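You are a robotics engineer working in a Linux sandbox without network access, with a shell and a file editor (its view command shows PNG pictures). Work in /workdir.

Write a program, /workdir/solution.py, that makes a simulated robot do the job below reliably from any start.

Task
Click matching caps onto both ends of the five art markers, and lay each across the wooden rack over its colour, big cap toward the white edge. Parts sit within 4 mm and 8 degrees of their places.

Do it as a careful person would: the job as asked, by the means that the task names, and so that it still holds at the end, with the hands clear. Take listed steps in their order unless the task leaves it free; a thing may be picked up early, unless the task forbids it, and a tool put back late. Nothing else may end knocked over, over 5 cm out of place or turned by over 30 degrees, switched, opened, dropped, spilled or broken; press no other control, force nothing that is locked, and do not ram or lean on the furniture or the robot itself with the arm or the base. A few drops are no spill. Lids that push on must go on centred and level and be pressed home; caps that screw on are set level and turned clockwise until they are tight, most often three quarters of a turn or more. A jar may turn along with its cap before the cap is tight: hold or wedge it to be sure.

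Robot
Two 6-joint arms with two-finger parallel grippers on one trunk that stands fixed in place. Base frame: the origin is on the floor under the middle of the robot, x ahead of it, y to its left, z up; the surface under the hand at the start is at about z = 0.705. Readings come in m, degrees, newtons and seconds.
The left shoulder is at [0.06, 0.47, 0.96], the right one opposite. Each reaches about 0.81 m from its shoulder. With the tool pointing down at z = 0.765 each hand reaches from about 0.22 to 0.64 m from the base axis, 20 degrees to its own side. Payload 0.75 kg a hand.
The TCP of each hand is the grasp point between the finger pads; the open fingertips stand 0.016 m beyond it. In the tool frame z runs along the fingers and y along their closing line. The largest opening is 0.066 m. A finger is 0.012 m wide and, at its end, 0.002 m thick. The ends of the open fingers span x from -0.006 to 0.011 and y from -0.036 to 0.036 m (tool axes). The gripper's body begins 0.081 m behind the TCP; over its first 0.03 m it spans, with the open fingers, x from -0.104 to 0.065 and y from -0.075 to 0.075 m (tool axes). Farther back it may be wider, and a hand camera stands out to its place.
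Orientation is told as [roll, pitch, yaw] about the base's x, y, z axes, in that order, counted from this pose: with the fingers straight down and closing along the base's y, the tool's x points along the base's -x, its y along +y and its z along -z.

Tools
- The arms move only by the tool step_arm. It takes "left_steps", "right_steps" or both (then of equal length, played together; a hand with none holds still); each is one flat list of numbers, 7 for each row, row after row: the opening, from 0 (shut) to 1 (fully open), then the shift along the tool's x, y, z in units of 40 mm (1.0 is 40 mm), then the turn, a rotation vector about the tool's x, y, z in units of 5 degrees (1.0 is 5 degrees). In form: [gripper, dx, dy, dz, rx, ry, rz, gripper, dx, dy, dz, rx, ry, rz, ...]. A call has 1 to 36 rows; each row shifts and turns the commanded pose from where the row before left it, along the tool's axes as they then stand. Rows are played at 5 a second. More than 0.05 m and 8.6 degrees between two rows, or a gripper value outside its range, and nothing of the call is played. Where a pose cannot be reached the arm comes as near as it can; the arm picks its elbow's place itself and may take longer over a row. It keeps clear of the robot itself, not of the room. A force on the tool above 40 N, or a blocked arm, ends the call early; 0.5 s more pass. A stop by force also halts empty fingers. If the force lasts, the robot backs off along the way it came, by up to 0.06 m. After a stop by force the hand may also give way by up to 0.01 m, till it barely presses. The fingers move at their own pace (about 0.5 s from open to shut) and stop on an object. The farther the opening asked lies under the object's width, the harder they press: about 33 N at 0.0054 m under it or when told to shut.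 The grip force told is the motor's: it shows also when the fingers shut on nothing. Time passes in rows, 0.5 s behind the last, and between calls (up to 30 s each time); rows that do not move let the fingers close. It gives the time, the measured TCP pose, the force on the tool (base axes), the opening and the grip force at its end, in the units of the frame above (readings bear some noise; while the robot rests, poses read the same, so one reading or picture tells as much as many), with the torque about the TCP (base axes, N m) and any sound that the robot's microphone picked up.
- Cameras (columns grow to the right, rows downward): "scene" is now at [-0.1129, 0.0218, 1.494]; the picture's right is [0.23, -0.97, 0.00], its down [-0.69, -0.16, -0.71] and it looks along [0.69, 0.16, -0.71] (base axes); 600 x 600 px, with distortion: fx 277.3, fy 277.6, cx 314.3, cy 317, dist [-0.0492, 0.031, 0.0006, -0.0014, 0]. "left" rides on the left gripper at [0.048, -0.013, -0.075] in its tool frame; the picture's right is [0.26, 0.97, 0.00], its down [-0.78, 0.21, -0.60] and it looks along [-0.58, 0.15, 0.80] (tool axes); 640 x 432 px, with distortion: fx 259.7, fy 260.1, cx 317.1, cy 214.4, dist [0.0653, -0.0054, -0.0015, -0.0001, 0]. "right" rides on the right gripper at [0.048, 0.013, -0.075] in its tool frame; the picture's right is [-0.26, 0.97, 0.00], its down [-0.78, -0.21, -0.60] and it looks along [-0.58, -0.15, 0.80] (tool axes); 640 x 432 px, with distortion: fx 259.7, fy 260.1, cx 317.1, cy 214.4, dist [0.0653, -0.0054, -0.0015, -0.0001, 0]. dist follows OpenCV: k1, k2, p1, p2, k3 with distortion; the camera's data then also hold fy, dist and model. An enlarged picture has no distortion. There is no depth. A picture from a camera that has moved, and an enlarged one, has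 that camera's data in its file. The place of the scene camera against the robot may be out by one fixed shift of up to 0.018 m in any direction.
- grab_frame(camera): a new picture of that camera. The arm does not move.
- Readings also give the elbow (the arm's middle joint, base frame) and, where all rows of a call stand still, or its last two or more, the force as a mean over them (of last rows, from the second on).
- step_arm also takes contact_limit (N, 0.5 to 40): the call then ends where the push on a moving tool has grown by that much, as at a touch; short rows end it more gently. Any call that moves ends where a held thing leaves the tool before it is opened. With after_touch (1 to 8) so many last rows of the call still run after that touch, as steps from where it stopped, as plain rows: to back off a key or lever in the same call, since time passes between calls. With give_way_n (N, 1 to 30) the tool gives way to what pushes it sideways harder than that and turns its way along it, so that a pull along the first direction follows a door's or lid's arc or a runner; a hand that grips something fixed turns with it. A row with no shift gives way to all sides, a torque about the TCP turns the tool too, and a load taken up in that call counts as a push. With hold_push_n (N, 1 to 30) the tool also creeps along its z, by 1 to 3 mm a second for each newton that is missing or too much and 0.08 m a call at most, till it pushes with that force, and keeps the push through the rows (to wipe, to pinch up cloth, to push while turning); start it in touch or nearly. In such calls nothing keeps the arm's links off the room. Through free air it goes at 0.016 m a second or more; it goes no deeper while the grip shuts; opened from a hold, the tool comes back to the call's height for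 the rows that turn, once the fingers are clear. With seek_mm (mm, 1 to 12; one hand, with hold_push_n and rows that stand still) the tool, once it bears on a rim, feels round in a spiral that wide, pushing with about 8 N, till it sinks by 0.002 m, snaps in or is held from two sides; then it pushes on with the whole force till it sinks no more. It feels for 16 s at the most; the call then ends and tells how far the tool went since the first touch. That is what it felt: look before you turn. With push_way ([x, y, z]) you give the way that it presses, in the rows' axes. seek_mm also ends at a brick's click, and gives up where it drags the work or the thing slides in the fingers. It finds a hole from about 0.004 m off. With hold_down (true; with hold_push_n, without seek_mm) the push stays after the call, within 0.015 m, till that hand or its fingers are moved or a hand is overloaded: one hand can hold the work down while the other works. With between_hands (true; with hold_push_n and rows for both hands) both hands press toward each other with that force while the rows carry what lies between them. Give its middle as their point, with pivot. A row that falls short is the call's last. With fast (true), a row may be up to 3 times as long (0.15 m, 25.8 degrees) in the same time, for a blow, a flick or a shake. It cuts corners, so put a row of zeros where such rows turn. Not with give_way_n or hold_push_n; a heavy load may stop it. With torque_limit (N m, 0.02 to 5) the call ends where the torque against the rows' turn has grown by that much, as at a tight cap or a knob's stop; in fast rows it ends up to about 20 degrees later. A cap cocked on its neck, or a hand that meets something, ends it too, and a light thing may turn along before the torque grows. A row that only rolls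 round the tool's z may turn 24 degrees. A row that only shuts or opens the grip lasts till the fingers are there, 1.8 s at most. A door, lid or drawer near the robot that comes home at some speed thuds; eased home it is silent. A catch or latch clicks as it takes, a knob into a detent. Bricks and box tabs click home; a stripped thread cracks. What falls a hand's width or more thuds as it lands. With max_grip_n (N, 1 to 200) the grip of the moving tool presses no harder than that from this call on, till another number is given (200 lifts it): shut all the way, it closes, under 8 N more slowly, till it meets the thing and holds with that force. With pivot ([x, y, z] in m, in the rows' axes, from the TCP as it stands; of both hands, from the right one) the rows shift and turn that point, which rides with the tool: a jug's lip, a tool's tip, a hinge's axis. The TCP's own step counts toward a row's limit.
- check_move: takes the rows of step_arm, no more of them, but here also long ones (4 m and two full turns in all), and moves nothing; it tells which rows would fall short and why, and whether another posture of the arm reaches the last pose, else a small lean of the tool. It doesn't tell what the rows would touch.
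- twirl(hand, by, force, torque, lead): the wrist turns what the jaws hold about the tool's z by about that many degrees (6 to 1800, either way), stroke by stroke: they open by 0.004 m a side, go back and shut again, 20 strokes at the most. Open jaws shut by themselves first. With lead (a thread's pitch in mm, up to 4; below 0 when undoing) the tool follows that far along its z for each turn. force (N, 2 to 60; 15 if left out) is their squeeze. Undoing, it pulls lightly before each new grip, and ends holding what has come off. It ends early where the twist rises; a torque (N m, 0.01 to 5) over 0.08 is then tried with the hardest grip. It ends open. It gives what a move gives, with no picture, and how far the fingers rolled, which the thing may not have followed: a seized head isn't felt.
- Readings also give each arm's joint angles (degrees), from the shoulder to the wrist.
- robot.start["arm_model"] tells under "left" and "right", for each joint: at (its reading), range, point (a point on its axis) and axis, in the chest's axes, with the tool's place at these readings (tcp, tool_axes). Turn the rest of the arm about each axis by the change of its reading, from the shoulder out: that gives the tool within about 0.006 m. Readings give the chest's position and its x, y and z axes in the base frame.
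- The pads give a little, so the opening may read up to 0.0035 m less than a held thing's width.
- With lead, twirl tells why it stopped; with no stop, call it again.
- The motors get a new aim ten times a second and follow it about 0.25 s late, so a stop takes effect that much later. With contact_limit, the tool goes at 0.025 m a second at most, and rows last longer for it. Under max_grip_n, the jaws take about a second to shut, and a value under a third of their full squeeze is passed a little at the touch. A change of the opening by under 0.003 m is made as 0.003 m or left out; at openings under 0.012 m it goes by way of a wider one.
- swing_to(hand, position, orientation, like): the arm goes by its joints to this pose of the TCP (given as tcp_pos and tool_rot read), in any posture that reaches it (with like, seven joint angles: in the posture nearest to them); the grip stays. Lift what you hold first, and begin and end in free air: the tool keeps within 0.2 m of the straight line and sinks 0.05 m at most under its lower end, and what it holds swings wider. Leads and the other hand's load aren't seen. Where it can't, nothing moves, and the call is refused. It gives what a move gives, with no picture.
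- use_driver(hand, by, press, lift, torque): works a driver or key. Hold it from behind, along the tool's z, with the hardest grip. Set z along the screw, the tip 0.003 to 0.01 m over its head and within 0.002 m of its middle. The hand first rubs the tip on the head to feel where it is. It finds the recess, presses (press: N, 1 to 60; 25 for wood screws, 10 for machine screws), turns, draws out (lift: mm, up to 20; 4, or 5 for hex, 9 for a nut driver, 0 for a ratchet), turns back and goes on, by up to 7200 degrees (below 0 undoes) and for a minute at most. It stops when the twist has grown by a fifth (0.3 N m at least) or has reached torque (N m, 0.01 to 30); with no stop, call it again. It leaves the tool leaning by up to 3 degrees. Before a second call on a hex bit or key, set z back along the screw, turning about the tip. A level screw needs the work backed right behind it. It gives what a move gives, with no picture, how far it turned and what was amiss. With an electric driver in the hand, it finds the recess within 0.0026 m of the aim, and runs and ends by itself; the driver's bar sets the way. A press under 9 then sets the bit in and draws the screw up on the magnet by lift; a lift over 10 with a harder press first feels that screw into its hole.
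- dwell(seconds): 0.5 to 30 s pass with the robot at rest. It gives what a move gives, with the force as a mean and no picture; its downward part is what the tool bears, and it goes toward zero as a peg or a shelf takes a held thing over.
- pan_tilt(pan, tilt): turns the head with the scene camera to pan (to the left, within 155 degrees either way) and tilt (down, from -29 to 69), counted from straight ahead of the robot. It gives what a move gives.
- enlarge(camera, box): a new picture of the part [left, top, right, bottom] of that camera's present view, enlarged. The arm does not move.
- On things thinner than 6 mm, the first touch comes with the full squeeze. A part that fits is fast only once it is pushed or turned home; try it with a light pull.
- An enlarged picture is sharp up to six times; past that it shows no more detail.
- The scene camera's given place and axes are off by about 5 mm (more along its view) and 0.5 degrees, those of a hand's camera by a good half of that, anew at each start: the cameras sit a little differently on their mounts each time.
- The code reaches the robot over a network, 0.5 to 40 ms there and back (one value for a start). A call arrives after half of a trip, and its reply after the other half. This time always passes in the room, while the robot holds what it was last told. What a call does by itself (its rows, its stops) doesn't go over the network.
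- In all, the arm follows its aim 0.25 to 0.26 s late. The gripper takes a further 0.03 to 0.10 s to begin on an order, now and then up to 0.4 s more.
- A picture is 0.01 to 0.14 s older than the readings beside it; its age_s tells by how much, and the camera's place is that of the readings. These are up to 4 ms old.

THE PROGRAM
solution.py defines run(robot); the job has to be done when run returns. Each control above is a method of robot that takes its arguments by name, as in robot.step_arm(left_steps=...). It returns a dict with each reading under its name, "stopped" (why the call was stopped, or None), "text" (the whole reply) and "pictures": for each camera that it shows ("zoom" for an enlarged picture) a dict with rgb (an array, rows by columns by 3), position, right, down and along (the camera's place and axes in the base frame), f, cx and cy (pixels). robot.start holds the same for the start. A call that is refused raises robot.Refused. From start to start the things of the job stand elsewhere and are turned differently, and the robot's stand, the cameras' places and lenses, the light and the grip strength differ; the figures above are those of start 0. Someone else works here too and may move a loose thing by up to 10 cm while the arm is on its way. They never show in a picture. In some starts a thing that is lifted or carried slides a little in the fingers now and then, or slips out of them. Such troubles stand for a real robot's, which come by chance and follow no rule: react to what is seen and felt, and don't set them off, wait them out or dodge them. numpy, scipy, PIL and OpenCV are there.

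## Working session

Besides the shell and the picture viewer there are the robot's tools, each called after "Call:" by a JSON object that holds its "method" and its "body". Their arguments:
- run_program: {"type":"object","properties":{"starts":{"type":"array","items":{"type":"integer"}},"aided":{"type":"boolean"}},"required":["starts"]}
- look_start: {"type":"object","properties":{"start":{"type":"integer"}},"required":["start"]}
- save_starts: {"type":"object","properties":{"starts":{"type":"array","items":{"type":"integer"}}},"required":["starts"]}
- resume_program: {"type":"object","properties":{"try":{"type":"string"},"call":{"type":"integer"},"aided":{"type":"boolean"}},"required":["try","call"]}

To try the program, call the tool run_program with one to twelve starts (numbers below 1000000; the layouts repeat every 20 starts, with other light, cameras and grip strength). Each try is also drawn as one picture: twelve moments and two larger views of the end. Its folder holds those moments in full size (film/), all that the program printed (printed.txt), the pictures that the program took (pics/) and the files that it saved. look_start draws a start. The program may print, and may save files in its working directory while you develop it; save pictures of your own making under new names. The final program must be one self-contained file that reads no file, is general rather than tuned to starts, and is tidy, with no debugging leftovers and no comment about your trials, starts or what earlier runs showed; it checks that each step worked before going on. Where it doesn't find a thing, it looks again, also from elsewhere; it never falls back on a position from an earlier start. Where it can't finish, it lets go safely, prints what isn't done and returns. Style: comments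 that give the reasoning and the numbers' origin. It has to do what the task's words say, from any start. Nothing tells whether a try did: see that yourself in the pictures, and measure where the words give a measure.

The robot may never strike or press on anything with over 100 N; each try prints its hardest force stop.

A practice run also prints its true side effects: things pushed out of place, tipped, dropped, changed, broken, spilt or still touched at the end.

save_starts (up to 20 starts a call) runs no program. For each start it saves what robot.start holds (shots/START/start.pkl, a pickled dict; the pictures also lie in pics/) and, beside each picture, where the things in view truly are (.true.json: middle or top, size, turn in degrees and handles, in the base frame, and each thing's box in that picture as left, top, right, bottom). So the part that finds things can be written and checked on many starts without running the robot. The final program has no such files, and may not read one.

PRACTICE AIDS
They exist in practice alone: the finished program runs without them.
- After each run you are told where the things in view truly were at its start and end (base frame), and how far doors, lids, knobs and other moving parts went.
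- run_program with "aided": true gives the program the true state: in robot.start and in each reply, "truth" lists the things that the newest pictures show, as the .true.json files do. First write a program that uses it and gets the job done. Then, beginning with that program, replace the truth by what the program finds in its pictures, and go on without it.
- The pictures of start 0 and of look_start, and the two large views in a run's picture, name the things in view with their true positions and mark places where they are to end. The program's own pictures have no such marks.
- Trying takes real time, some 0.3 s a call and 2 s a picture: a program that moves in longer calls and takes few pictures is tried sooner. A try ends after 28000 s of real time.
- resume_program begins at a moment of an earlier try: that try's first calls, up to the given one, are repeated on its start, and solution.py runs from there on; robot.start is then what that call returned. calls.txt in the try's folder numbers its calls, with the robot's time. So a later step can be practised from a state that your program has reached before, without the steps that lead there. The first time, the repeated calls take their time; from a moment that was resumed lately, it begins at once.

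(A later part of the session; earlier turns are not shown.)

```bash
cd /workdir && sed -n 1,420p sol.py
```

```text
"""Click both caps onto each of five art markers, and lay the markers across the rack over their colours.

The left hand holds a marker by its barrel, the right hand brings its caps, and the two push them home in the air.
A cap that slides in the fingers before it clicks is pressed home with the marker standing upright on the mat.

The hands lie millimetres and degrees from where they are read, while a cap has only a millimetre or so of play on
its nib. So every close step is measured: outlines of the parts are fitted to the edges in pictures, and each fit also
refines a model of the arm's errors. After each marker, and after anything that goes wrong, the table is surveyed
and the work goes on from what is there.

Poses are 4 x 4 matrices in metres, in the base frame as the head camera sees it. Sizes of parts are in millimetres.
A marker's x axis points to its big end, a cap's out of its mouth, and the rack's to its white edge.
"""
from contextlib import suppress
from itertools import product

import cv2
import numpy as np
from scipy.linalg import block_diag
from scipy.ndimage import gaussian_filter1d
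from scipy.spatial.transform import Rotation

MM, DEG = 1e-3, np.pi / 180
UNITS = np.repeat([MM, DEG], 3)
UP = np.array([0.0, 0.0, 1.0])
SIDES = ('left', 'right')

# The markers and caps, as measured in pictures of them. Hues are in degrees, with the picture's greys made neutral.
HUE = {'red': 2, 'yellow': 45, 'green': 138, 'blue': 222, 'purple': 274}
RADIUS = {'marker': 7.5, 'big': 7.93, 'small': 6.7}
HALF = {'marker': 45.5, 'big': 17.7, 'small': 14.5}  # half the length of the barrel and of each cap
END = {'big': 1, 'small': -1}
NIB = {'big': 30, 'small': 25}  # how far each nib stands out of the barrel
GUIDE = {'big': 11, 'small': 8}  # from this gap on, the straight part of the nib's holder guides the cap
# Outlines are pieces (x0, radius at x0, x1, radius at x1, paint). The paints are the part's own colour, white, grey,
# the gripper's black, and the own colour at a cap's open end.
PAINT = {'c': 0, 'w': 1, 'g': 2, 'k': 3, 'e': 4}
BARREL = [(-45.5, 7.5, -43.1, 7.5, 'w'), (-43.1, 7.4, -31.4, 7.4, 'c'), (-31.4, 7.5, 31.4, 7.5, 'w'),
          (31.4, 7.4, 43.1, 7.4, 'c'), (43.1, 7.5, 45.5, 7.5, 'w')]
BARE = {'big': [(45.5, 6, 58.5, 6, 'g'), (58.5, 6, 66.5, 3.9, 'g'), (66.5, 2.8, 71, 2.8, 'c'), (71, 2.8, 75.5, 1.2, 'c')],
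        'small': [(-70.3, 1, -64.5, 1.3, 'c'), (-64.5, 1.9, -55.5, 5, 'g'), (-55.5, 5, -45.5, 5, 'g')]}

# The rack, measured likewise. Its origin is in the middle of its colour patches, and its slots lie along y.
WOOD_HUE = 27
SLOT = {'red': 64, 'yellow': 32, 'green': 0, 'blue': -32, 'purple': -64}
PATCH_X, PATCH_Y, RAIL_X, TOOTH_Z = 22, 12, 24.5, 13  # half a patch; the notched rails' inner faces and their height
STRIP_IN, STRIP_OUT, STRIP_Y = 33.2, 52.8, 82  # the white edge
SEATED = 13.8  # height of a marker's axis in its notches
CENTRED = -1.0  # the big cap is the longer one: this lies between centring the barrel and centring the whole marker
TABLE, MAT = 0.705, 0.714  # heights of the table, as the task gives it, and of the 9 mm mat that the parts lie on
REST = {**RADIUS, 'rack': 10}  # height of each thing's origin over the mat

# The gripper, from the robot's description. BODY outlines its body, its camera and the wrist, in the tool frame.
DOWN = np.diag([-1.0, 1, -1, 1])  # the tool at no roll, pitch or yaw
PAD_X, TIP_Z, FULL_OPEN = 2.5, 16, 66  # the middle of the fingers' ends; their largest opening
TIP = np.array([PAD_X, 0, TIP_Z]) * MM
BODY = MM * np.array([[x, s * y, z] for s in (1, 0.5, 0, -0.5, -1) for x, y, z in (
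    (65, 35, -68), (25, 80, -81), (-25, 80, -81), (-62, 30, -95),
    (-115, 30, -95), (-115, 30, -120), (53, 37, -170), (-53, 37, -170))])
TRUNK, TRUNK_GAP = np.array([0.15, 0.822]), 42 * MM  # x and z of the trunk's front edge, and how far the robot keeps off it

# How far a fit may take a thing from where it is believed to be: one standard deviation of each shift and turn.
IN_HAND = np.array([3 * MM, 0.4 * MM, 2 * MM, 3 * DEG, 0.7 * DEG])  # it slides and pivots along the pads, but not across them
ON_MAT = np.array([1, 1, 0.1, 0.01, 0.1, 1.5]) * UNITS  # the mat gives height and tilt
RACK_PLAY = np.array([1, 1, 1.5, 2, 1, 1]) * UNITS  # the rack may stand with one edge off the mat
ADRIFT = np.array([4, 4, 6, 0.01, 4, 3]) * UNITS  # what has fallen or been moved may lie on something else
SEARCH = np.array([6, 6, 0, 0, 0, 10]) * UNITS  # a guess from the plan of the table

# Shares of a thing's outline that a fit must find: to end the search at once, to count as seen at all, and in a wrist
# view, where the fingers cover part of it. Shadows and print hide some edges of any thing, and most of the rack's.
GOOD = {'rack': 0.6, 'marker': 0.7, 'big': 0.75, 'small': 0.75}
ENOUGH = {'rack': 0.35, 'marker': 0.5, 'big': 0.55, 'small': 0.55}
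CLOSE = {'rack': 0.25, 'marker': 0.55, 'big': 0.55, 'small': 0.55}

FAST = 25 * MM  # a row of travel: half of what is allowed, as the soft arms trail their aim
CLEAR = 0.772  # travel height of the lowest point of a hand: 25 mm over the markers on the rack
RELEASE = 27  # opening for letting go: it frees a barrel by 6 mm a side and fits between its neighbours on the rack
FORCES = np.r_[3:15:3, 15:32:1.5]  # newtons, step by step: push fits take up to about 25, and at 40 the robot stops
HARD = 25  # strain (see Job.strain) of a pose that isn't worth trying
HANDOVER = 1.2  # strain counted for carrying a marker by a cap, which holds it less well than its barrel does
ROUNDS = 12  # fresh starts that one marker may take, the detours of laying it down and taking it anew included


class Trouble(Exception):
    """A step didn't work out."""


def trace(*a, **k):
    pass


# ---------------------------------------------------------------- geometry

def rot(v):
    return cv2.Rodrigues(np.asarray(v, float))[0]


def rotvec(R):
    return Rotation.from_matrix(R).as_rotvec()


def pose(R=np.eye(3), p=(0, 0, 0)):
    T = np.eye(4)
    T[:3, :3], T[:3, 3] = R, p
    return T


def shift(x=0.0, y=0.0, z=0.0):
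    return pose(p=(x, y, z))


def turn(x=0.0, y=0.0, z=0.0):
    return pose(rot([x, y, z]))


def heading(T):
    """The turn about the vertical that points x where a pose's x points."""
    return turn(z=np.arctan2(T[1, 0], T[0, 0]))


def inv(T):
    return pose(T[:3, :3].T, -T[:3, :3].T @ T[:3, 3])


def twist(x):
    """The pose of a shift and a rotation vector."""
    return pose(rot(x[3:6]), x[:3])


def nudged(grip, d):
    """A grip after the thing has shifted by d[:3] and pivoted by d[3:] about the place where the pads press on it."""
    pads = shift(PAD_X * MM, 0, 10 * MM)
    return pads @ twist([d[0], d[1], d[2], 0, d[3], d[4]]) @ inv(pads) @ grip


def between(A, B):
    """The shift and rotation vector that lead from A to B, in A's axes."""
    D = inv(A) @ B
    return np.r_[D[:3, 3], rotvec(D[:3, :3])]


def apply(T, X):
    return X @ T[:3, :3].T + T[:3, 3]


def norm(v):
    return np.linalg.norm(v, axis=-1)


def unit(v):
    return v / (norm(v)[..., None] + 1e-12)


def square(M):
    """The rotation nearest to a matrix of rounded readings."""
    u, _, vt = np.linalg.svd(M)
    return u @ vt


def first(option):
    return option[0]


def jacobian(f, x):
    y = f(x)
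    return np.array([(f(x + 1e-6 * e) - y) / 1e-6 for e in np.eye(len(x))]).T


# ---------------------------------------------------------------- pictures

class View:
    """A picture without distortion, as maps of brightness, colourfulness and hue."""
    def __init__(self, picture, camera):
        self.camera = camera
        rgb, self.f = picture['rgb'], picture['f']
        self.centre = np.array([picture['cx'], picture['cy']])
        if 'dist' in picture:
            lens = np.array([[self.f, 0, self.centre[0]], [0, picture['fy'], self.centre[1]], [0, 0, 1]])
            ideal = lens.copy()
            ideal[1, 1] = self.f
            maps = cv2.initUndistortRectifyMap(lens, np.array(picture['dist']), None, ideal, rgb.shape[1::-1], cv2.CV_32FC1)
            rgb = cv2.remap(rgb, *maps, cv2.INTER_CUBIC)
        self.raw = rgb  # dev
        self.pose = pose(square(np.c_[picture['right'], picture['down'], picture['along']]), picture['position'])
        self.size = np.array(rgb.shape[1::-1])
        # Light and colour cast differ, so all is measured against the picture's greys: mostly the mat, which becomes 1.
        image = rgb.astype(np.float32)
        top = image.max(2)
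        grey = image[(top > 45) & (top < 240) & (top - image.min(2) < 0.3 * top)]
        image = cv2.GaussianBlur(image / np.median(grey, 0), (0, 0), 0.7)
        self.luma = image.mean(2)
        self.chroma = image.max(2) - image.min(2)
        self.hue = cv2.cvtColor(image, cv2.COLOR_RGB2HSV)[..., 0]
        self.maps = {}

    def colour(self, name):
        """How strongly each pixel shows a colour. Red, wood and yellow lie close together and get narrower bands."""
        if name not in self.maps:
            off = np.abs((self.hue - HUE.get(name, WOOD_HUE) + 180) % 360 - 180)
            limit = 19 if name in ('red', 'yellow', 'wood') else 30
            self.maps[name] = self.chroma * np.clip((limit - off) / 8, 0, 1)
        return self.maps[name]

    def pixel(self, X):
        return X[..., :2] / X[..., 2:] * self.f + self.centre

    def inside(self, uv, margin=3):
        return ((uv > margin) & (uv < self.size - 1 - margin)).all(-1)


def sample(image, uv):
    uv = uv.astype(np.float32)
    return cv2.remap(image, uv[..., 0], uv[..., 1], cv2.INTER_LINEAR, borderMode=cv2.BORDER_REPLICATE)


def edge_rows(points, tangent, inward, paint):
    """Edge points as rows of: place, direction of the edge, direction into the paint, paint."""
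    return np.c_[points * MM, np.broadcast_to(tangent, points.shape), np.broadcast_to(inward, points.shape),
                 np.full(len(points), PAINT[paint])]


def line(a, b, inward, paint, step):
    a, b = np.array(a, float), np.array(b, float)
    at = np.linspace(0, 1, int(norm(b - a) / step) + 2)[1:-1, None]
    return edge_rows(a + (b - a) * at, unit(b - a), inward, paint)


def lathe_edges(profile, eye, step=1.5):
    """The edges that an eye sees of a part turned about x: its two sides, and the rims of its coloured pieces."""
    eye = eye / MM
    facing, rows = np.arctan2(eye[2], eye[1]), [np.zeros((0, 10))]
    for i, (x0, r0, x1, r1, paint) in enumerate(profile):
        slope = (r1 - r0) / (x1 - x0)
        # The sides are where the sight lines graze the piece; seen nearly end on, it has none.
        cos = (r0 + slope * (eye[0] - x0)) / np.hypot(eye[1], eye[2])
        if abs(cos) > 0.95:
            continue
        half = np.arccos(cos)
        for a in (facing + half, facing - half):
            out = np.array([0, np.cos(a), np.sin(a)])
            rows.append(line([x0, 0, 0] + r0 * out, [x1, 0, 0] + r1 * out, -out, paint, step * (2 if paint == 'w' else 1)))
        if paint != 'c' or r0 < 5:
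            continue
        for x, r, inward, last in ((x0, r0, 1, i == 0), (x1, r1, -1, i == len(profile) - 1)):
            # The thin white ring between a band and a cap blurs the rims on both its sides.
            beyond = i - 2 * inward
            if 0 <= beyond < len(profile) and profile[beyond][4] == 'c' and abs(profile[beyond][1 + inward] - x) < 3:
                continue
            # Of an end that faces the eye, the far half of the rim stands out; of any other rim, the near half.
            if last and (eye[0] - x) * inward < 0:
                a = facing + np.arange(half + 0.2, 2 * np.pi - half - 0.19, step / r)
            else:
                a = facing + np.arange(0.25 - half, half - 0.24, step / r)
            rows.append(edge_rows(np.c_[x + 0 * a, r * np.cos(a), r * np.sin(a)], np.c_[0 * a, -np.sin(a), np.cos(a)],
                                  [inward, 0, 0], 'c'))
    return np.vstack(rows)


def patch_edges(colour, eye):
    """The outline of one colour patch, less what the rails hide."""
    eye, y, rows = eye / MM, SLOT[colour], []
    for s in (1, -1):
        rim = np.vstack([line([-PATCH_X, y + s * PATCH_Y, 0], [PATCH_X, y + s * PATCH_Y, 0], [0, -s, 0], 'c', 2),
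                         line([s * PATCH_X, y - PATCH_Y, 0], [s * PATCH_X, y + PATCH_Y, 0], [-s, 0, 0], 'c', 2)])
        x = rim[:, 0] / MM
        rows.append(rim[np.abs(x + (eye[0] - x) * TOOTH_Z / eye[2]) < RAIL_X - 1])
    return np.vstack(rows)


def strip_edges(eye):
    """The outline of the white edge. Its inner side is hidden from behind the rail."""
    rows = [line([STRIP_OUT, -STRIP_Y, 0], [STRIP_OUT, STRIP_Y, 0], [-1, 0, 0], 'w', 1)]
    rows += [line([STRIP_OUT - 10, s * STRIP_Y, 0], [STRIP_OUT, s * STRIP_Y, 0], [0, -s, 0], 'w', 1) for s in (1, -1)]
    if eye[0] > STRIP_IN * MM:
        rows.append(line([STRIP_IN, -STRIP_Y, 0], [STRIP_IN, STRIP_Y, 0], [1, 0, 0], 'w', 1))
    return np.vstack(rows)


def flanks(colour, eye):
    """The long sides of the caps of a marker in its slot, which don't depend on how far along it lies."""
    middle = slot(colour)[:3, 3]
    small, big = RADIUS['small'], RADIUS['big']
    rows = lathe_edges([(-69, small, -49, small, 'c'), (51, big, 77, big, 'c')], eye - middle)
    rows[:, :3] += middle
    return rows[rows[:, 3] > 0.9]


def unhidden(rows, eye, filled):
    """Those of the rack's edge points that the markers in these slots don't hide."""
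    for colour in filled:
        P = rows[:, 1:3] / MM
        ray, to_axis = unit(eye[1:] / MM - P), [SLOT[colour], SEATED] - P
        rows = rows[np.abs(ray[:, 0] * to_axis[:, 1] - ray[:, 1] * to_axis[:, 0]) > RADIUS['marker'] + 2]
    return rows


def finger_edges(width):
    """The edges of the two fingertips that the wrist camera sees, in the tool frame, as measured in its pictures."""
    rows = []
    for s in (1, -1):
        def at(x, y, z):
            return [x, s * (width / 2 + y), z]
        rows += [line(at(7.45, 0, 16), at(-2.45, 0, 16), [0, s, 0], 'k', 1.2),
                 line(at(-2.45, 0, 16), at(-9.1, 1.8, -4), [0, s, 0], 'k', 1.5),
                 line(at(7.45, 1.95, 16), at(11.7, 10.4, -4), [-1, -s / 2, 0], 'k', 1.5)]
    return np.vstack(rows)


def find_edges(view, T, rows, colour, reach):
    """Look for each edge point of a thing at T in the camera, across the edge and up to reach pixels away.
    Gives the points found, their pixels, normals and weights, and the number of points that could have been found."""
    X = apply(T, rows[:, :3])
    keep = X[:, 2] > 0.02
    keep[keep] = view.inside(view.pixel(X[keep]))
    rows, X = rows[keep], X[keep]
    p = view.pixel(X)
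    if not len(rows):
        return X, p, p, np.zeros(0), 0
    t, inward = (unit(view.pixel(X + rows[:, i:i + 3] @ T[:3, :3].T * 1e-4) - p) for i in (3, 6))
    n = np.c_[-t[:, 1], t[:, 0]]
    n *= np.sign(np.sum(n * inward, 1))[:, None]
    d = np.arange(-reach - 4, reach + 4.01, 0.5)
    uv = p[:, None] + d[:, None] * n[:, None]
    luma, chroma, tint = (sum(sample(image, uv + k * t[:, None]) for k in (-1, 0, 1)) / 3
                          for image in (view.luma, view.chroma, view.colour(colour) if colour else view.chroma))
    # The edge is the steepest rise into the paint, near ones preferred; a parabola gives the fraction of a pixel.
    paint = rows[:, 9].astype(int)
    level = np.choose(paint[:, None], [tint, luma, -luma, -luma, tint])
    slope = gaussian_filter1d(level, 1.5, axis=1, order=1)
    peak = (slope >= np.roll(slope, 1, 1)) & (slope > np.roll(slope, -1, 1)) & (np.abs(d) <= reach)
    i = np.clip(np.argmax(slope * peak * np.exp(-0.5 * (d / reach) ** 2), 1), 7, len(d) - 8)

    def at(values, k):
        return values[np.arange(len(i)), i + k]
    a, b, c = at(slope, -1), at(slope, 0), at(slope, 1)
    found = p + (d[i] + 0.25 * (a - c) / np.minimum(a - 2 * b + c, -1e-6))[:, None] * n
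    # An edge counts if the right paint lies inside it, and outside it neither that paint nor the black gripper,
    # whose own outline would be taken for the thing's. The gripper is under a third as bright as the mat.
    lit = at(luma, -7) + at(chroma, -7) > 0.33
    plain = lit & (at(luma, 7) > 0.28) & (at(tint, 5) < 0.3)
    keep = at(peak, 0) & (at(level, 5) - at(level, -5) > 0.15) & view.inside(found)
    tinted = at(tint, -6) < 0.5 * at(tint, 6)
    keep &= np.choose(paint, [lit & tinted, plain, plain & (at(tint, -5) < 0.3), at(luma, 5) < 0.35, tinted])
    tried = len(rows) if view.camera == 'scene' else np.sum(keep | lit | (paint == PAINT['k']))
    # White and grey edges shift with shading and shadows, so they weigh less than coloured ones.
    return rows[keep, :3], found[keep], n[keep], np.array([1, 0.6, 0.3, 1, 1])[paint[keep]], tried


class Fit:
    """Fit outlines to pictures, looking for their edges within ever fewer pixels (reaches).
    shapes: (view, edges(eye), colour); place(x): each shape's pose in its camera; prior: deviations or covariance of x.
    Gives x with its covariance, and for each shape how many edge points were tried and how many of them hit."""

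    def __init__(self, shapes, place, prior, reaches, x=None):
        prior = np.asarray(prior, float)
        stiff = np.diag(prior ** -2) if prior.ndim == 1 else np.linalg.inv(prior)
        x = np.zeros(len(prior)) if x is None else np.array(x, float)
        for reach in reaches:
            found = [find_edges(view, T, edges(inv(T)[:3, 3]), colour, reach)
                     for (view, edges, colour), T in zip(shapes, place(x))]

            def misses(x):
                return np.concatenate([np.sum((shape[0].pixel(apply(T, f[0])) - f[1]) * f[2], 1)
                                       for shape, T, f in zip(shapes, place(x), found)])
            trust, miss, J = np.concatenate([f[3] for f in found]), misses(x), jacobian(misses, x)
            step = np.zeros(len(x))
            # Gauss-Newton with Geman-McClure weights, narrowed step by step, so that wrong edges drop out.
            for scale in np.geomspace(max(reach / 2, 1), max(reach / 8, 0.6), 6):
                w = trust / (1 + ((miss + J @ step) / scale) ** 2) ** 2 / (1.2 * scale) ** 2
                H = J.T @ (J * w[:, None]) + stiff
                step = -np.linalg.solve(H, J.T @ (w * miss) + stiff @ x)
            x = x + step
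        close = np.split(np.abs(misses(x)) < max(1.0, reach / 3), np.cumsum([len(f[0]) for f in found])[:-1])
        self.x, self.cov = x, np.linalg.inv(H)
        self.hits, self.tried = np.array([c.sum() for c in close]), np.array([f[4] for f in found])
        trace('fit', shapes, place(x), found, self)


class Thing:
    """The rack, a marker or a cap, with what is known of it."""
    def __init__(self, kind, colour, at=None):
        self.kind, self.colour, self.pose = kind, colour, at
        self.has = set()  # the caps on a marker, or the colours on the rack
        self.slack = set()  # those of the caps that are on but haven't clicked
        self.seen, self.mouth_seen = False, False
        self.missed = None  # where a wrist camera last looked for it in vain
        self.rounds = self.shelved = self.squeezed = 0  # tries so far
        self.play = RACK_PLAY if kind == 'rack' else ON_MAT

    def __str__(self):
        return {'rack': 'rack', 'marker': f'{self.colour} marker'}.get(self.kind, f'{self.kind} {self.colour} cap')

    def profile(self):
        if self.kind != 'marker':
            return [(-HALF[self.kind], RADIUS[self.kind], HALF[self.kind], RADIUS[self.kind], 'c')]
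        ends = dict(BARE)
        for kind in self.has:
            x = END[kind] * (HALF['marker'] + HALF[kind])
            ends[kind] = [(x - HALF[kind], RADIUS[kind], x + HALF[kind], RADIUS[kind], 'c')]
        return ends['small'] + BARREL + ends['big']

    def axis(self, count=5):
        """Points along the thing's length, in its own frame."""
        if self.kind == 'rack':
            return np.linspace([0, -76 * MM, 0], [0, 76 * MM, 0], count)
        return np.linspace([self.profile()[0][0] * MM, 0, 0], [self.profile()[-1][2] * MM, 0, 0], count)

    def spots(self):
        """Places (mm) seen from above, each with a paint that it shows (+1) or doesn't (-1)."""
        if self.kind == 'rack':
            return ([(x, y, c, 1) for c, y in SLOT.items() if c not in self.has for x in (-10, 0, 10)]
                    + [(47, y, 'white', 1) for y in (-48, -16, 16, 48)]
                    + [(x, y, 'wood', 1) for x in (-33, 33) for y in (-48, -16, 16, 48)])
        c, half, r = self.colour, HALF[self.kind], RADIUS[self.kind]
        if self.kind == 'marker':
            bands = [-37, 37] + [60 * END[kind] for kind in self.has]
            return ([(x, y, c, sign) for x in bands for y, sign in ((-13, -1), (-4, 1), (0, 1), (4, 1), (13, -1))]
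                    + [(x, 0, 'white', 1) for x in (-26, -13, 0, 13, 26)]
                    + [(x, y, 'white', -1) for x in (-13, 13) for y in (-14, 14)])
        return ([(x, y, c, sign) for x in (4 - half, 0, half - 4) for y, sign in ((-2 * r, -1), (-3, 1), (3, 1), (2 * r, -1))]
```

```bash
cd /workdir && sed -n 420,860p sol.py
```

```text
        return ([(x, y, c, sign) for x in (4 - half, 0, half - 4) for y, sign in ((-2 * r, -1), (-3, 1), (3, 1), (2 * r, -1))]
                + [(x * (half + r + 2), 0, c, -1) for x in (-1, 1)])

    def distance(self, points):
        """How far the nearest of some points is from the thing. The rack is taken as a board and two rails."""
        X = apply(inv(self.pose), points) / MM
        if self.kind == 'rack':
            boxes = [([-40, -84, -10], [54, 84, 0])] + [([x - 4, -80, 0], [x + 4, 80, TOOTH_Z]) for x in (-28.5, 28.5)]
        else:
            boxes = [self.axis(2) / MM]
        return min(norm(X - np.clip(X, *box)).min() for box in boxes) * MM - RADIUS.get(self.kind, 0) * MM

    def edges(self, eye):
        rows = lathe_edges(self.profile(), eye)
        if self.kind in END:
            # The fingers leave the last 7 mm free, so there an edge counts against a dark background too.
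            rows[rows[:, 0] > (HALF[self.kind] - 7) * MM, 9] = PAINT['e']
        return rows

    def shapes(self, view):
        """The thing's outlines for a Fit."""
        if self.kind == 'rack':
            wood = [(view, lambda eye, c=c: unhidden(patch_edges(c, eye) if c else strip_edges(eye), eye, self.has), c)
                    for c in [*SLOT, None]]
            return wood + [(view, lambda eye, c=c: flanks(c, eye), c) for c in self.has]
        return [(view, self.edges, self.colour)]

    def match(self, view, eye, at, reaches, play):
        """Fit the thing to one picture from a guess: the share of its edges found, and its pose."""
        shapes = self.shapes(view)
        fit = Fit(shapes, lambda x: [inv(eye) @ at @ twist(x)] * len(shapes), np.maximum(SEARCH, play), reaches)
        return fit.hits.sum() / max(fit.tried.sum(), 30), at @ twist(fit.x)

    def wears(self, kind, view, eye):
        """Whether a marker shows this cap's colour where the bare nib's holder would be grey."""
        spots = apply(inv(eye) @ self.pose @ seat(kind), np.array([[x, 0, 0] for x in (9, 12, 15)]) * MM)
        return sample(view.colour(self.colour), view.pixel(spots)[None]).max() > 0.15

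    def find_mouth(self, view, at):
        """Tell by the end that faces the camera which way round a cap lies. at: the cap's pose in the camera.
        An open end is darker in its upper half, where the eye looks deep into the cap, than lower down and at its rim."""
        eye, half, r = inv(at)[:3, 3], HALF[self.kind] * MM, RADIUS[self.kind] * MM
        end, up = np.array([np.sign(eye[0]) * half, 0, 0]), unit(eye * [0, 1, 1])
        # From too far or too much from the side, the end's face is only a few pixels high.
        if abs(eye[0]) - half < np.sin(22 * DEG) * norm(eye - end) or norm(eye) > 0.25:
            return

        def face(across, heights):
            points = [end + r * (a * np.cross([1, 0, 0], up) + h * up) for a in across for h in heights]
            return view.pixel(apply(at, np.array(points)))[None]
        row = np.linspace(-0.45, 0.45, 5)
        parts = face(row, (0.05, 0.2, 0.35)), face(row, (-0.4, -0.55, -0.7)), face((-0.85, 0.85), np.linspace(-0.3, 0.3, 5))
        if min(sample(view.colour(self.colour), uv).min() for uv in parts) < 0.06:
            return
        upper, lower, rim = (np.median(sample(view.luma, uv)) for uv in parts)
        depth = upper ** 2 / (lower * rim)
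        trace('mouth', str(self), eye[0] > 0, round(depth, 2))
        # A closed end is evenly lit and gives 1 or more, an open one 0.6 or less; in between, look again.
        self.mouth_seen = not 0.65 < depth < 0.85
        if self.mouth_seen and (depth < 0.75) != (eye[0] > 0):
            self.pose = self.pose @ turn(z=np.pi)


class Plan:
    """The table from above, as far as the arms reach, as maps from 0 to 1 of each paint."""
    CELL = 2 * MM

    def __init__(self, view, eye):
        x, y = np.meshgrid(np.arange(0.16, 0.75, self.CELL), np.arange(-0.5, 0.5, self.CELL), indexing='ij')
        self.points = np.dstack([x, y, np.full(x.shape, MAT + RADIUS['marker'] * MM)])
        X = apply(inv(eye), self.points)
        uv = view.pixel(X)
        shown = view.inside(uv) & (X[..., 2] > 0)
        paints = {name: (view.colour(name) - 0.15) / 0.3 for name in HUE}
        paints['white'] = (view.luma - 1.1 - view.chroma / 2) / 0.2
        paints['wood'] = np.minimum(view.colour('wood') / 0.15, (0.9 - view.luma) / 0.2)
        self.maps = {name: cv2.GaussianBlur(sample(np.clip(m, 0, 1), uv) * shown, (0, 0), 1) for name, m in paints.items()}

    def guesses(self, thing, count=4):
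        """The likeliest poses of a thing, by laying its spots over the maps at every place and turn."""
        best, turns = np.full(self.points.shape[:2], -np.inf), np.zeros(self.points.shape[:2])
        for yaw in np.arange(0, 360 if thing.kind == 'rack' else 180, 6) * DEG:
            R = rot(UP * yaw)[:2, :2] * MM / self.CELL
            score = sum(sign * np.roll(self.maps[paint], -np.round(R @ (x, y)).astype(int), (0, 1))
                        for x, y, paint, sign in thing.spots())
            turns[score > best] = yaw
            best = np.maximum(best, score)
        # Guesses must come near the best one and show a third of their spots; the edge fit then judges them.
        enough = max(0.75 * best.max(), 0.35 * sum(spot[3] > 0 for spot in thing.spots()))
        for _ in range(count):
            cell = np.unravel_index(best.argmax(), best.shape)
            if best[cell] < enough:
                return
            yield shift(*self.points[cell][:2], MAT + REST[thing.kind] * MM) @ turn(z=turns[cell])
            best[norm(self.points - self.points[cell]) < 15 * MM] = -np.inf


# ---------------------------------------------------------------- arms

def hand_points(opening):
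    """Points on the gripper, in the tool frame. The fingers widen and thicken with the height over their tips."""
    fingers = [[x, s * (opening / 2 + 2 + 0.37 * up), TIP_Z - up]
               for up in (0, 4, 8, 12, 16, 22, 30, 45) for x in (-2.5 - 0.33 * up, PAD_X, 7.5 + 0.21 * up) for s in (1, -1)]
    return np.vstack([np.array(fingers) * MM, BODY])


def trunk_gap(T):
    """How far the gripper's body is from the robot's own trunk when the tool reads as T."""
    return norm(np.maximum(apply(T, BODY)[:, [0, 2]] - TRUNK, 0)).min()


def grip_for(kind, way, tilt, roll=0.0):
    """Pose in the hand of a thing taken off the mat, with the camera toward its x axis or away from it (way).
    The hand tilts along the thing and rolls about it, and its lowest fingertip corner stays 0.8 mm over the mat."""
    r = RADIUS[kind]
    depth = ((r - 0.8 - (r + 2) * abs(np.sin(roll))) / np.cos(roll) - 5 * abs(np.sin(tilt))) / np.cos(tilt)
    return inv(turn(z=(way > 0) * np.pi) @ turn(y=np.pi) @ turn(y=tilt) @ shift(-PAD_X * MM, 0, (depth - TIP_Z) * MM))


def hand_at(place, grip, roll):
    """The hand's pose when what it holds lies at a place. A round thing leaves the roll about its axis free."""
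    return place @ turn(x=roll) @ inv(grip)


def seat(kind):
    """The end of the barrel that takes this cap, in the marker's frame, with x pointing outward."""
    return turn(z=(kind == 'small') * np.pi) @ shift(HALF['marker'] * MM)


def marker_in(kind, grip):
    """The marker's pose in a hand that holds it by this cap."""
    return grip @ shift(HALF[kind] * MM) @ turn(z=np.pi) @ inv(seat(kind))


def slot(colour):
    """A marker's place, in the rack's frame."""
    return shift(CENTRED * MM, SLOT[colour] * MM, SEATED * MM)


def stances(at):
    """The two ways in which the rack can stand about a pose: level, or tipped from the mat's far edge onto the table."""
    middle, yaw = shift(*at[:2, 3], MAT + REST['rack'] * MM), heading(at)
    # Tipped, it slopes by the mat's thickness over about half its extent along the base's x.
    overhang = np.abs(yaw[0, :2]) @ [47, 84] + 15
    return middle @ yaw, middle @ turn(y=(MAT - TABLE) / MM / overhang) @ yaw


def face(kind):
    """The closed end of this cap on a marker, in the marker's frame, with x pointing inward."""
    return seat(kind) @ shift(2 * HALF[kind] * MM) @ turn(z=np.pi)


def footing(marker):
    """The cap to stand a marker on, a clicked one if it has one, and the grip for that.
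    With the camera toward this cap and 25 degrees of tilt, the gripper clears both the rack and the other hand."""
    low = min(END, key=lambda kind: kind in marker.slack)
    return low, grip_for('marker', END[low], 25 * DEG)


def standing(place, low, rise):
    """Pose of a marker that rises from the rim of this cap along the x axis of a place on the mat."""
    return place @ shift(z=RADIUS[low] * np.cos(rise) * MM) @ turn(y=-rise) @ inv(face(low))


def poke(top, holder, lean, spin):
    """Pose of a shut hand whose fingertips press down on a point, leaning away from the hand that holds the marker."""
    away = np.arctan2(holder[1, 2], holder[0, 2])
    return shift(*top) @ turn(z=away) @ turn(y=lean) @ turn(z=spin) @ DOWN @ shift(*-TIP)


class Arm:
    """One arm. q: its joints as read; aim: as commanded; hand(): where the tool truly is, by the errors learnt so far."""
    JOINTS = [0, 1, 3, 4, 5, 6]  # the third of the seven readings never moves
    SLACK = np.array([0.1, 0, 0.3, 0.05, 0.15, 0.05]) * DEG  # how far friction holds each joint behind its aim, as measured
    LEARN = np.array([0.25, 0.6, 0.35, 0.3, 0.3, 0.3])  # the share of a shortfall that goes into the next command
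    EASE = np.array([3, 0.001, 0.7, 1.5, 1.5, 1.5]) * DEG  # each joint's part in fine moves: none for the sticky shoulder
    STIFFNESS = np.array([155, 265, 227, 80, 200, 60])  # N m a radian, from the joints' lag against the force readings
    LOCAL = np.r_[[1.5 * MM] * 3, [0.4 * DEG] * 3]  # the part of the hand's error that holds only near one posture

    def __init__(self, side, start):
        model, chest = start['arm_model'][side], np.array(start['chest position'])
        self.side = side
        self.zero = np.array(model['at'])[self.JOINTS] * DEG
        self.range = np.array(model['range'])[self.JOINTS] * DEG
        self.points = np.array(model['point'])[self.JOINTS] + chest
        self.axes = unit(np.array(model['axis'])[self.JOINTS])
        self.tool = pose(square(np.array(model['tool_axes']).T), np.array(model['tcp']) + chest)
        self.wrist = apply(inv(self.tool), self.points[4])
        self.upper, self.fore = norm(self.points[2] - self.points[1]), norm(self.points[4] - self.points[2])
        self.read(start)
        self.aim, self.opening = self.q.copy(), FULL_OPEN
        # sag: each joint's standing lead; heft: the shoulder's lead for lifting. adapt() refines all three.
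        self.sag, self.slack, self.heft = np.array([0, -0.1, -0.3, 0, 0, 0]) * DEG, self.SLACK.copy(), 2.7 * DEG
        self.eye = inv(self.tcp) @ View(start['pictures'][side], side).pose  # the camera in the tool frame
        # Errors of the six joints, of the tool on the wrist, of the arm against the head camera, and the local ones.
        # Their spreads follow the robot's description: some millimetres and degrees, and up to 18 mm for the head.
        self.error = np.zeros(21)
        self.cov = np.diag(np.r_[[2 * DEG] * 6, [3 * MM] * 3, [0.5 * DEG] * 3, [8 * MM] * 3, self.LOCAL] ** 2)
        self.seen_at = self.q.copy()
        self.holds, self.grip, self.knows_fingers = None, None, False
        self.outward = 1 if side == 'left' else -1

    def read(self, reply):
        """Take in a reply. The tool's pose is told more finely than the joint angles, so it refines them."""
        R = Rotation.from_euler('xyz', reply[self.side + '_tool_rot'], degrees=True).as_matrix() @ np.diag([-1, 1, -1])
        self.tcp = pose(R, reply[self.side + '_tcp_pos'])
        self.q = self.polish(self.tcp, np.array(reply[self.side + '_joint angles'])[self.JOINTS] * DEG)
        self.width = reply[self.side + '_gripper_width'] / MM

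    def chain(self, q):
        """The tool's pose as the robot would read it at these joint angles, and its Jacobian."""
        T, axes, points = np.eye(4), [], []
        for axis, point, angle in zip(self.axes, self.points, q - self.zero):
            axes.append(T[:3, :3] @ axis)
            points.append(apply(T, point))
            R = rot(axis * angle)
            T = T @ pose(R, point - R @ point)
        T, axes = T @ self.tool, np.array(axes)
        return T, np.vstack([np.cross(axes, T[:3, 3] - np.array(points)).T, axes.T])

    def polish(self, T, q):
        """Newton steps from nearly right joint angles to those at which the tool reads as T."""
        for _ in range(4):
            now, J = self.chain(q)
            miss = np.r_[T[:3, 3] - now[:3, 3], rotvec(T[:3, :3] @ now[:3, :3].T)]
            q = q + np.linalg.solve(J.T @ J + 1e-6 * np.eye(6), J.T @ miss)
        return q

    def model(self, q, error):
        return shift(*error[12:15]) @ self.chain(q + error[:6])[0] @ twist(error[6:12] + error[15:])

    def nearness(self, q):
        """How much of the local error, seen in one posture, still holds in this one."""
        return np.exp(-np.sum(((q - self.seen_at) / (np.array([20, 20, 20, 60, 60, 90]) * DEG)) ** 2))

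    def hand(self, q=None):
        q = self.q if q is None else q
        return self.model(q, np.r_[self.error[:15], self.error[15:] * self.nearness(q)])

    def solve(self, H, exact=True):
        """Joint angles that put the hand at H, or None: the arm's triangle gives the wrist's place, Euler angles the rest.
        Without exact, it is a few millimetres off, which will do for planning."""
        T = shift(*-self.error[12:15]) @ H @ inv(twist(self.error[6:12]))
        w = apply(T, self.wrist) - self.points[1]
        d, a, b = norm(w), self.upper, self.fore
        if not 0.1 < d < a + b - 2 * MM:
            return None
        slope = np.arctan2(np.hypot(*w[:2]), w[2])
        upper = slope - np.arccos((a * a + d * d - b * b) / (2 * a * d))
        fore = slope + np.arccos((b * b + d * d - a * a) / (2 * b * d))
        shoulder = upper - 11.3 * DEG  # the upper arm is cranked by this angle in the arm's model
        q = np.array([np.arctan2(w[1], w[0]) * np.sign(self.axes[0, 2]), shoulder, fore - shoulder, 0, 0, 0])
        straight, J = self.chain(q)
        roll, pitch, spin = J[3:, 3:].T
        B = np.c_[roll, pitch, np.cross(roll, pitch)]
        q[3:] = Rotation.from_matrix(B.T @ T[:3, :3] @ straight[:3, :3].T @ B).as_euler('XYX') * [1, 1, np.sign(roll @ spin)]
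        if exact:
            q = self.polish(T, q)
            T = T @ inv(twist(self.error[15:] * self.nearness(q - self.error[:6])))
            q = self.polish(T, q)
        q = q - self.error[:6]
        return q if self.room(q) > 0 else None

    def room(self, q):
        """How far the joints are from the nearest end of their ranges."""
        return np.minimum(q - self.range[:, 0], self.range[:, 1] - q).min()

    def reach(self, q):
        """Level distance of the wrist from the shoulder."""
        return norm((apply(self.chain(q)[0], self.wrist) - self.points[1])[:2])

    def lead(self, q, way=np.zeros(6)):
        """How far the command must lie from the joints to move each one this way (-1 or 1; 0 holds it)."""
        lead = self.sag + self.slack * way
        # The shoulder comes down freely, but lifting takes degrees of lead, and more the farther the arm reaches out.
        lead[1] = np.interp(way[1], (-1, 1), (-self.heft * (0.2 + 1.6 * self.reach(q)), self.sag[1]))
        return lead

    def adapt(self, short, way):
        """Learn the friction from how far a move fell short, unless it fell so short that something was in the way."""
        if np.abs(short).max() > 3 * DEG:
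            return
        step = self.LEARN * np.clip(short, -DEG, DEG)
        self.heft = np.clip(self.heft + step[1] * min(way[1], 0), 2 * DEG, 4 * DEG)
        step[1] = np.clip(self.sag[1] + step[1] * max(way[1], 0), -1.5 * DEG, 0.8 * DEG) - self.sag[1]
        self.sag += step
        self.slack = np.clip(self.slack + step * way / 2, self.SLACK / 2, self.SLACK * 1.4)

    def outline(self):
        """Points on the hand and on what it holds, in the tool frame."""
        load = [apply(self.grip, self.holds.axis(2))] if self.holds else []
        return np.vstack([hand_points(self.opening)] + load)

    def lowest(self):
        return apply(self.hand(), self.outline())[:, 2].min()

    def raised(self, height):
        """Joint angles that lift the hand by the shoulder alone, which is always possible."""
        return self.q + np.eye(6)[1] * height / min(self.chain(self.q)[1][2, 1], -0.2)

    def rows(self, aim, speed):
        """How many rows the way to an aim takes. A loose cap is swung at half the pace, lest it fly off."""
        way = norm(self.chain(aim)[0][:3, 3] - self.chain(self.aim)[0][:3, 3])
        swing = np.abs(self.aim - aim).sum() / (4 * DEG if self.holds and self.holds.slack else 8 * DEG)
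        return int(max(way / speed, swing)) + 1

    def path(self, aim, count):
        """Poses to command on the way to an aim: the tool turns as evenly moving joints would turn it, but goes straight.
        On the way, no part of the hand dips, or nears the trunk, more than it does at the ends."""
        share = np.linspace(0, 1, count + 1)
        path = np.array([self.chain(self.aim + (aim - self.aim) * s)[0] for s in share])

        def straight(values):
            return np.linspace(values[0], values[-1], count + 1)
        path[:, :3, 3] = straight(path[:, :3, 3])
        # Nor does a marker with a loose cap tilt more than it does at the ends.
        if self.holds and self.holds.slack:
            axis = path[:, :3, :3] @ self.grip[:3, 0]
            rise = np.arcsin(axis[:, 2])
            level = Rotation.from_rotvec(unit(np.cross(axis, UP)) * (straight(rise) - rise)[:, None])
            path[:, :3, :3] = level.as_matrix() @ path[:, :3, :3]
        lowest = (path[:, 2, :3] @ self.outline().T).min(1)
        path[:, 2, 3] += np.maximum(straight(lowest) - lowest, 0)
        gaps = np.minimum([trunk_gap(T) for T in path], TRUNK_GAP)
        path[:, :3, 3] += np.outer(np.maximum(straight(gaps) - gaps, 0), [1, 0, 1])
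        return list(path[1:])

    def sees(self, H, points):
        """Whether the wrist camera has these points in view, a tenth inside its borders, when the hand is at H."""
        X = apply(inv(H @ self.eye), points)
        return (np.abs(X[:, :2]) < X[:, 2:] * [1.1, 0.72]).all()

    def loosen(self, play):
        """Let the next picture shift the hand by about this much more, whatever earlier ones have told."""
        self.cov[15:18, 15:18] += np.eye(3) * play ** 2

    def doubt(self):
        """The Jacobian of the hand's pose by the errors, and that pose's covariance. Local errors fade as the arm moves."""
        keep = np.r_[np.ones(15), np.full(6, self.nearness(self.q))]
        self.error = self.error * keep
        self.cov = self.cov * np.outer(keep, keep) + np.diag(np.r_[np.zeros(15), (1.05 - keep[15:] ** 2) * self.LOCAL ** 2])
        self.seen_at = self.q.copy()
        H = self.hand()
        J = jacobian(lambda e: between(H, self.model(self.q, e)), self.error)
        return J, J @ self.cov @ J.T

    def learn(self, J, before, offset, after):
        """Kalman update of the errors from a fit that moved the hand by an offset and narrowed its covariance."""
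        seen = self.hand() @ twist(offset)
        gain = self.cov @ J.T @ np.linalg.inv(before)
        self.cov = self.cov - gain @ (before - after) @ gain.T
        for _ in range(3):
            self.error = self.error + gain @ between(self.hand(), seen)


class Job:
    """The two arms, the things, and all the steps of the work."""
    def __init__(self, robot):
        self.robot, self.plain = robot, robot.start['pictures']
        self.left, self.right = self.arms = [Arm(side, robot.start) for side in SIDES]
        self.rack = Thing('rack', None)
        self.markers = [Thing('marker', colour) for colour in HUE]
        self.caps = {(kind, colour): Thing(kind, colour) for kind in END for colour in HUE}
        # The head camera's pose; the corners of the mat's used part; clicks heard; the held cap's gap to its seat (mm).
        self.head, self.mat, self.snaps, self.gap = None, None, 0, np.inf

    def loose(self):
        """All that is neither in a hand nor on a marker."""
        caps = [self.caps[kind, marker.colour] for marker in self.markers for kind in END if kind not in marker.has]
        return [thing for thing in [self.rack] + self.markers + caps if all(thing is not arm.holds for arm in self.arms)]

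    def lying(self):
        return [thing for thing in self.loose() if thing.seen]

    def to_squeeze(self, marker):
        """Whether a marker has both caps on, but one is still to be pressed home on the mat."""
        return len(marker.has) == 2 and marker.slack and marker.squeezed < 2

    def other(self, arm):
        return self.right if arm is self.left else self.left

    def misfit(self, marker):
        """How far a marker lies from its place on the rack, in parts of what is accepted."""
        if not (self.rack.seen and marker in self.lying() and len(marker.has) == 2):
            return np.inf
        off = between(self.rack.pose @ slot(marker.colour), marker.pose) / UNITS
        # Along the slot, 2.2 mm is about what the head camera resolves, and grows to 3 with each laying so that the
        # work ends. Beyond 5 mm across or 4 degrees of turn, the marker can't be in both of its notches.
        return np.abs(off[[0, 1, 5]] / [min(2.2 + 0.2 * marker.shelved, 3), 5, 4]).max()

    # ------------------------------------------------------------ moving

    def ask(self, control, **arguments):
        """Use a control, and listen for caps that click."""
        reply = getattr(self.robot, control)(**arguments)
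        self.snaps += str(reply.get('heard')).count('snap')
        return reply

    def call(self, control, **arguments):
        """Use a control that moves something, and read the arms."""
        reply = self.ask(control, **arguments)
        for arm in self.arms:
            arm.read(reply)
        self.reply = reply  # dev
        trace('call', self, control)
        return reply

    def drive(self, *legs, speed=FAST, rest=0):
        """Play legs, each {arm: joint angles to command}, the last at this speed (m a row). Then rest some rows."""
        paths = {arm: [arm.chain(arm.aim)[0]] for arm in legs[-1]}
        for leg in legs:
            count = max(arm.rows(aim, speed if leg is legs[-1] else FAST) for arm, aim in leg.items())
            for arm, aim in leg.items():
                paths[arm] += arm.path(aim, count)
                arm.aim = aim.copy()
        # After a long leg the arm is still catching up with its aim.
        rest += 3 * (count > 8)
        # step_arm counts in 40 mm and 5 degrees, and takes 36 rows a call.
        rows = {arm: np.array([np.r_[arm.opening / FULL_OPEN, between(A, B) / np.repeat([40 * MM, 5 * DEG], 3)]
                               for A, B in zip(path + path[-1:] * rest, path[1:] + path[-1:] * rest)])
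                for arm, path in paths.items()}
        for i in range(0, max(map(len, rows.values())), 36):
            reply = self.call('step_arm', **{arm.side + '_steps': r[i:i + 36].ravel().tolist() for arm, r in rows.items()})
            stop = reply['stopped'] or '; '.join(key for key in reply if 'out of reach' in key)
            if stop:
                for arm in paths:
                    arm.aim = arm.q + arm.lead(arm.q) * (not reply['stopped'])
                break
        for arm in self.arms:
            # The thinnest part is 13 mm thick, and the pads give 3.5 mm at most.
            if arm.holds and arm.width < 8:
                lost, arm.holds = arm.holds, None
                lost.play = ADRIFT
                raise Trouble(f'the {lost} is not in the hand')
        if stop:
            raise Trouble(stop)

    def swing(self, arm, q):
        """An absolute move, after which the robot's aim is known for certain."""
        T = arm.chain(q)[0]
        angles = Rotation.from_matrix(T[:3, :3] @ DOWN[:3, :3]).as_euler('xyz', degrees=True)
```

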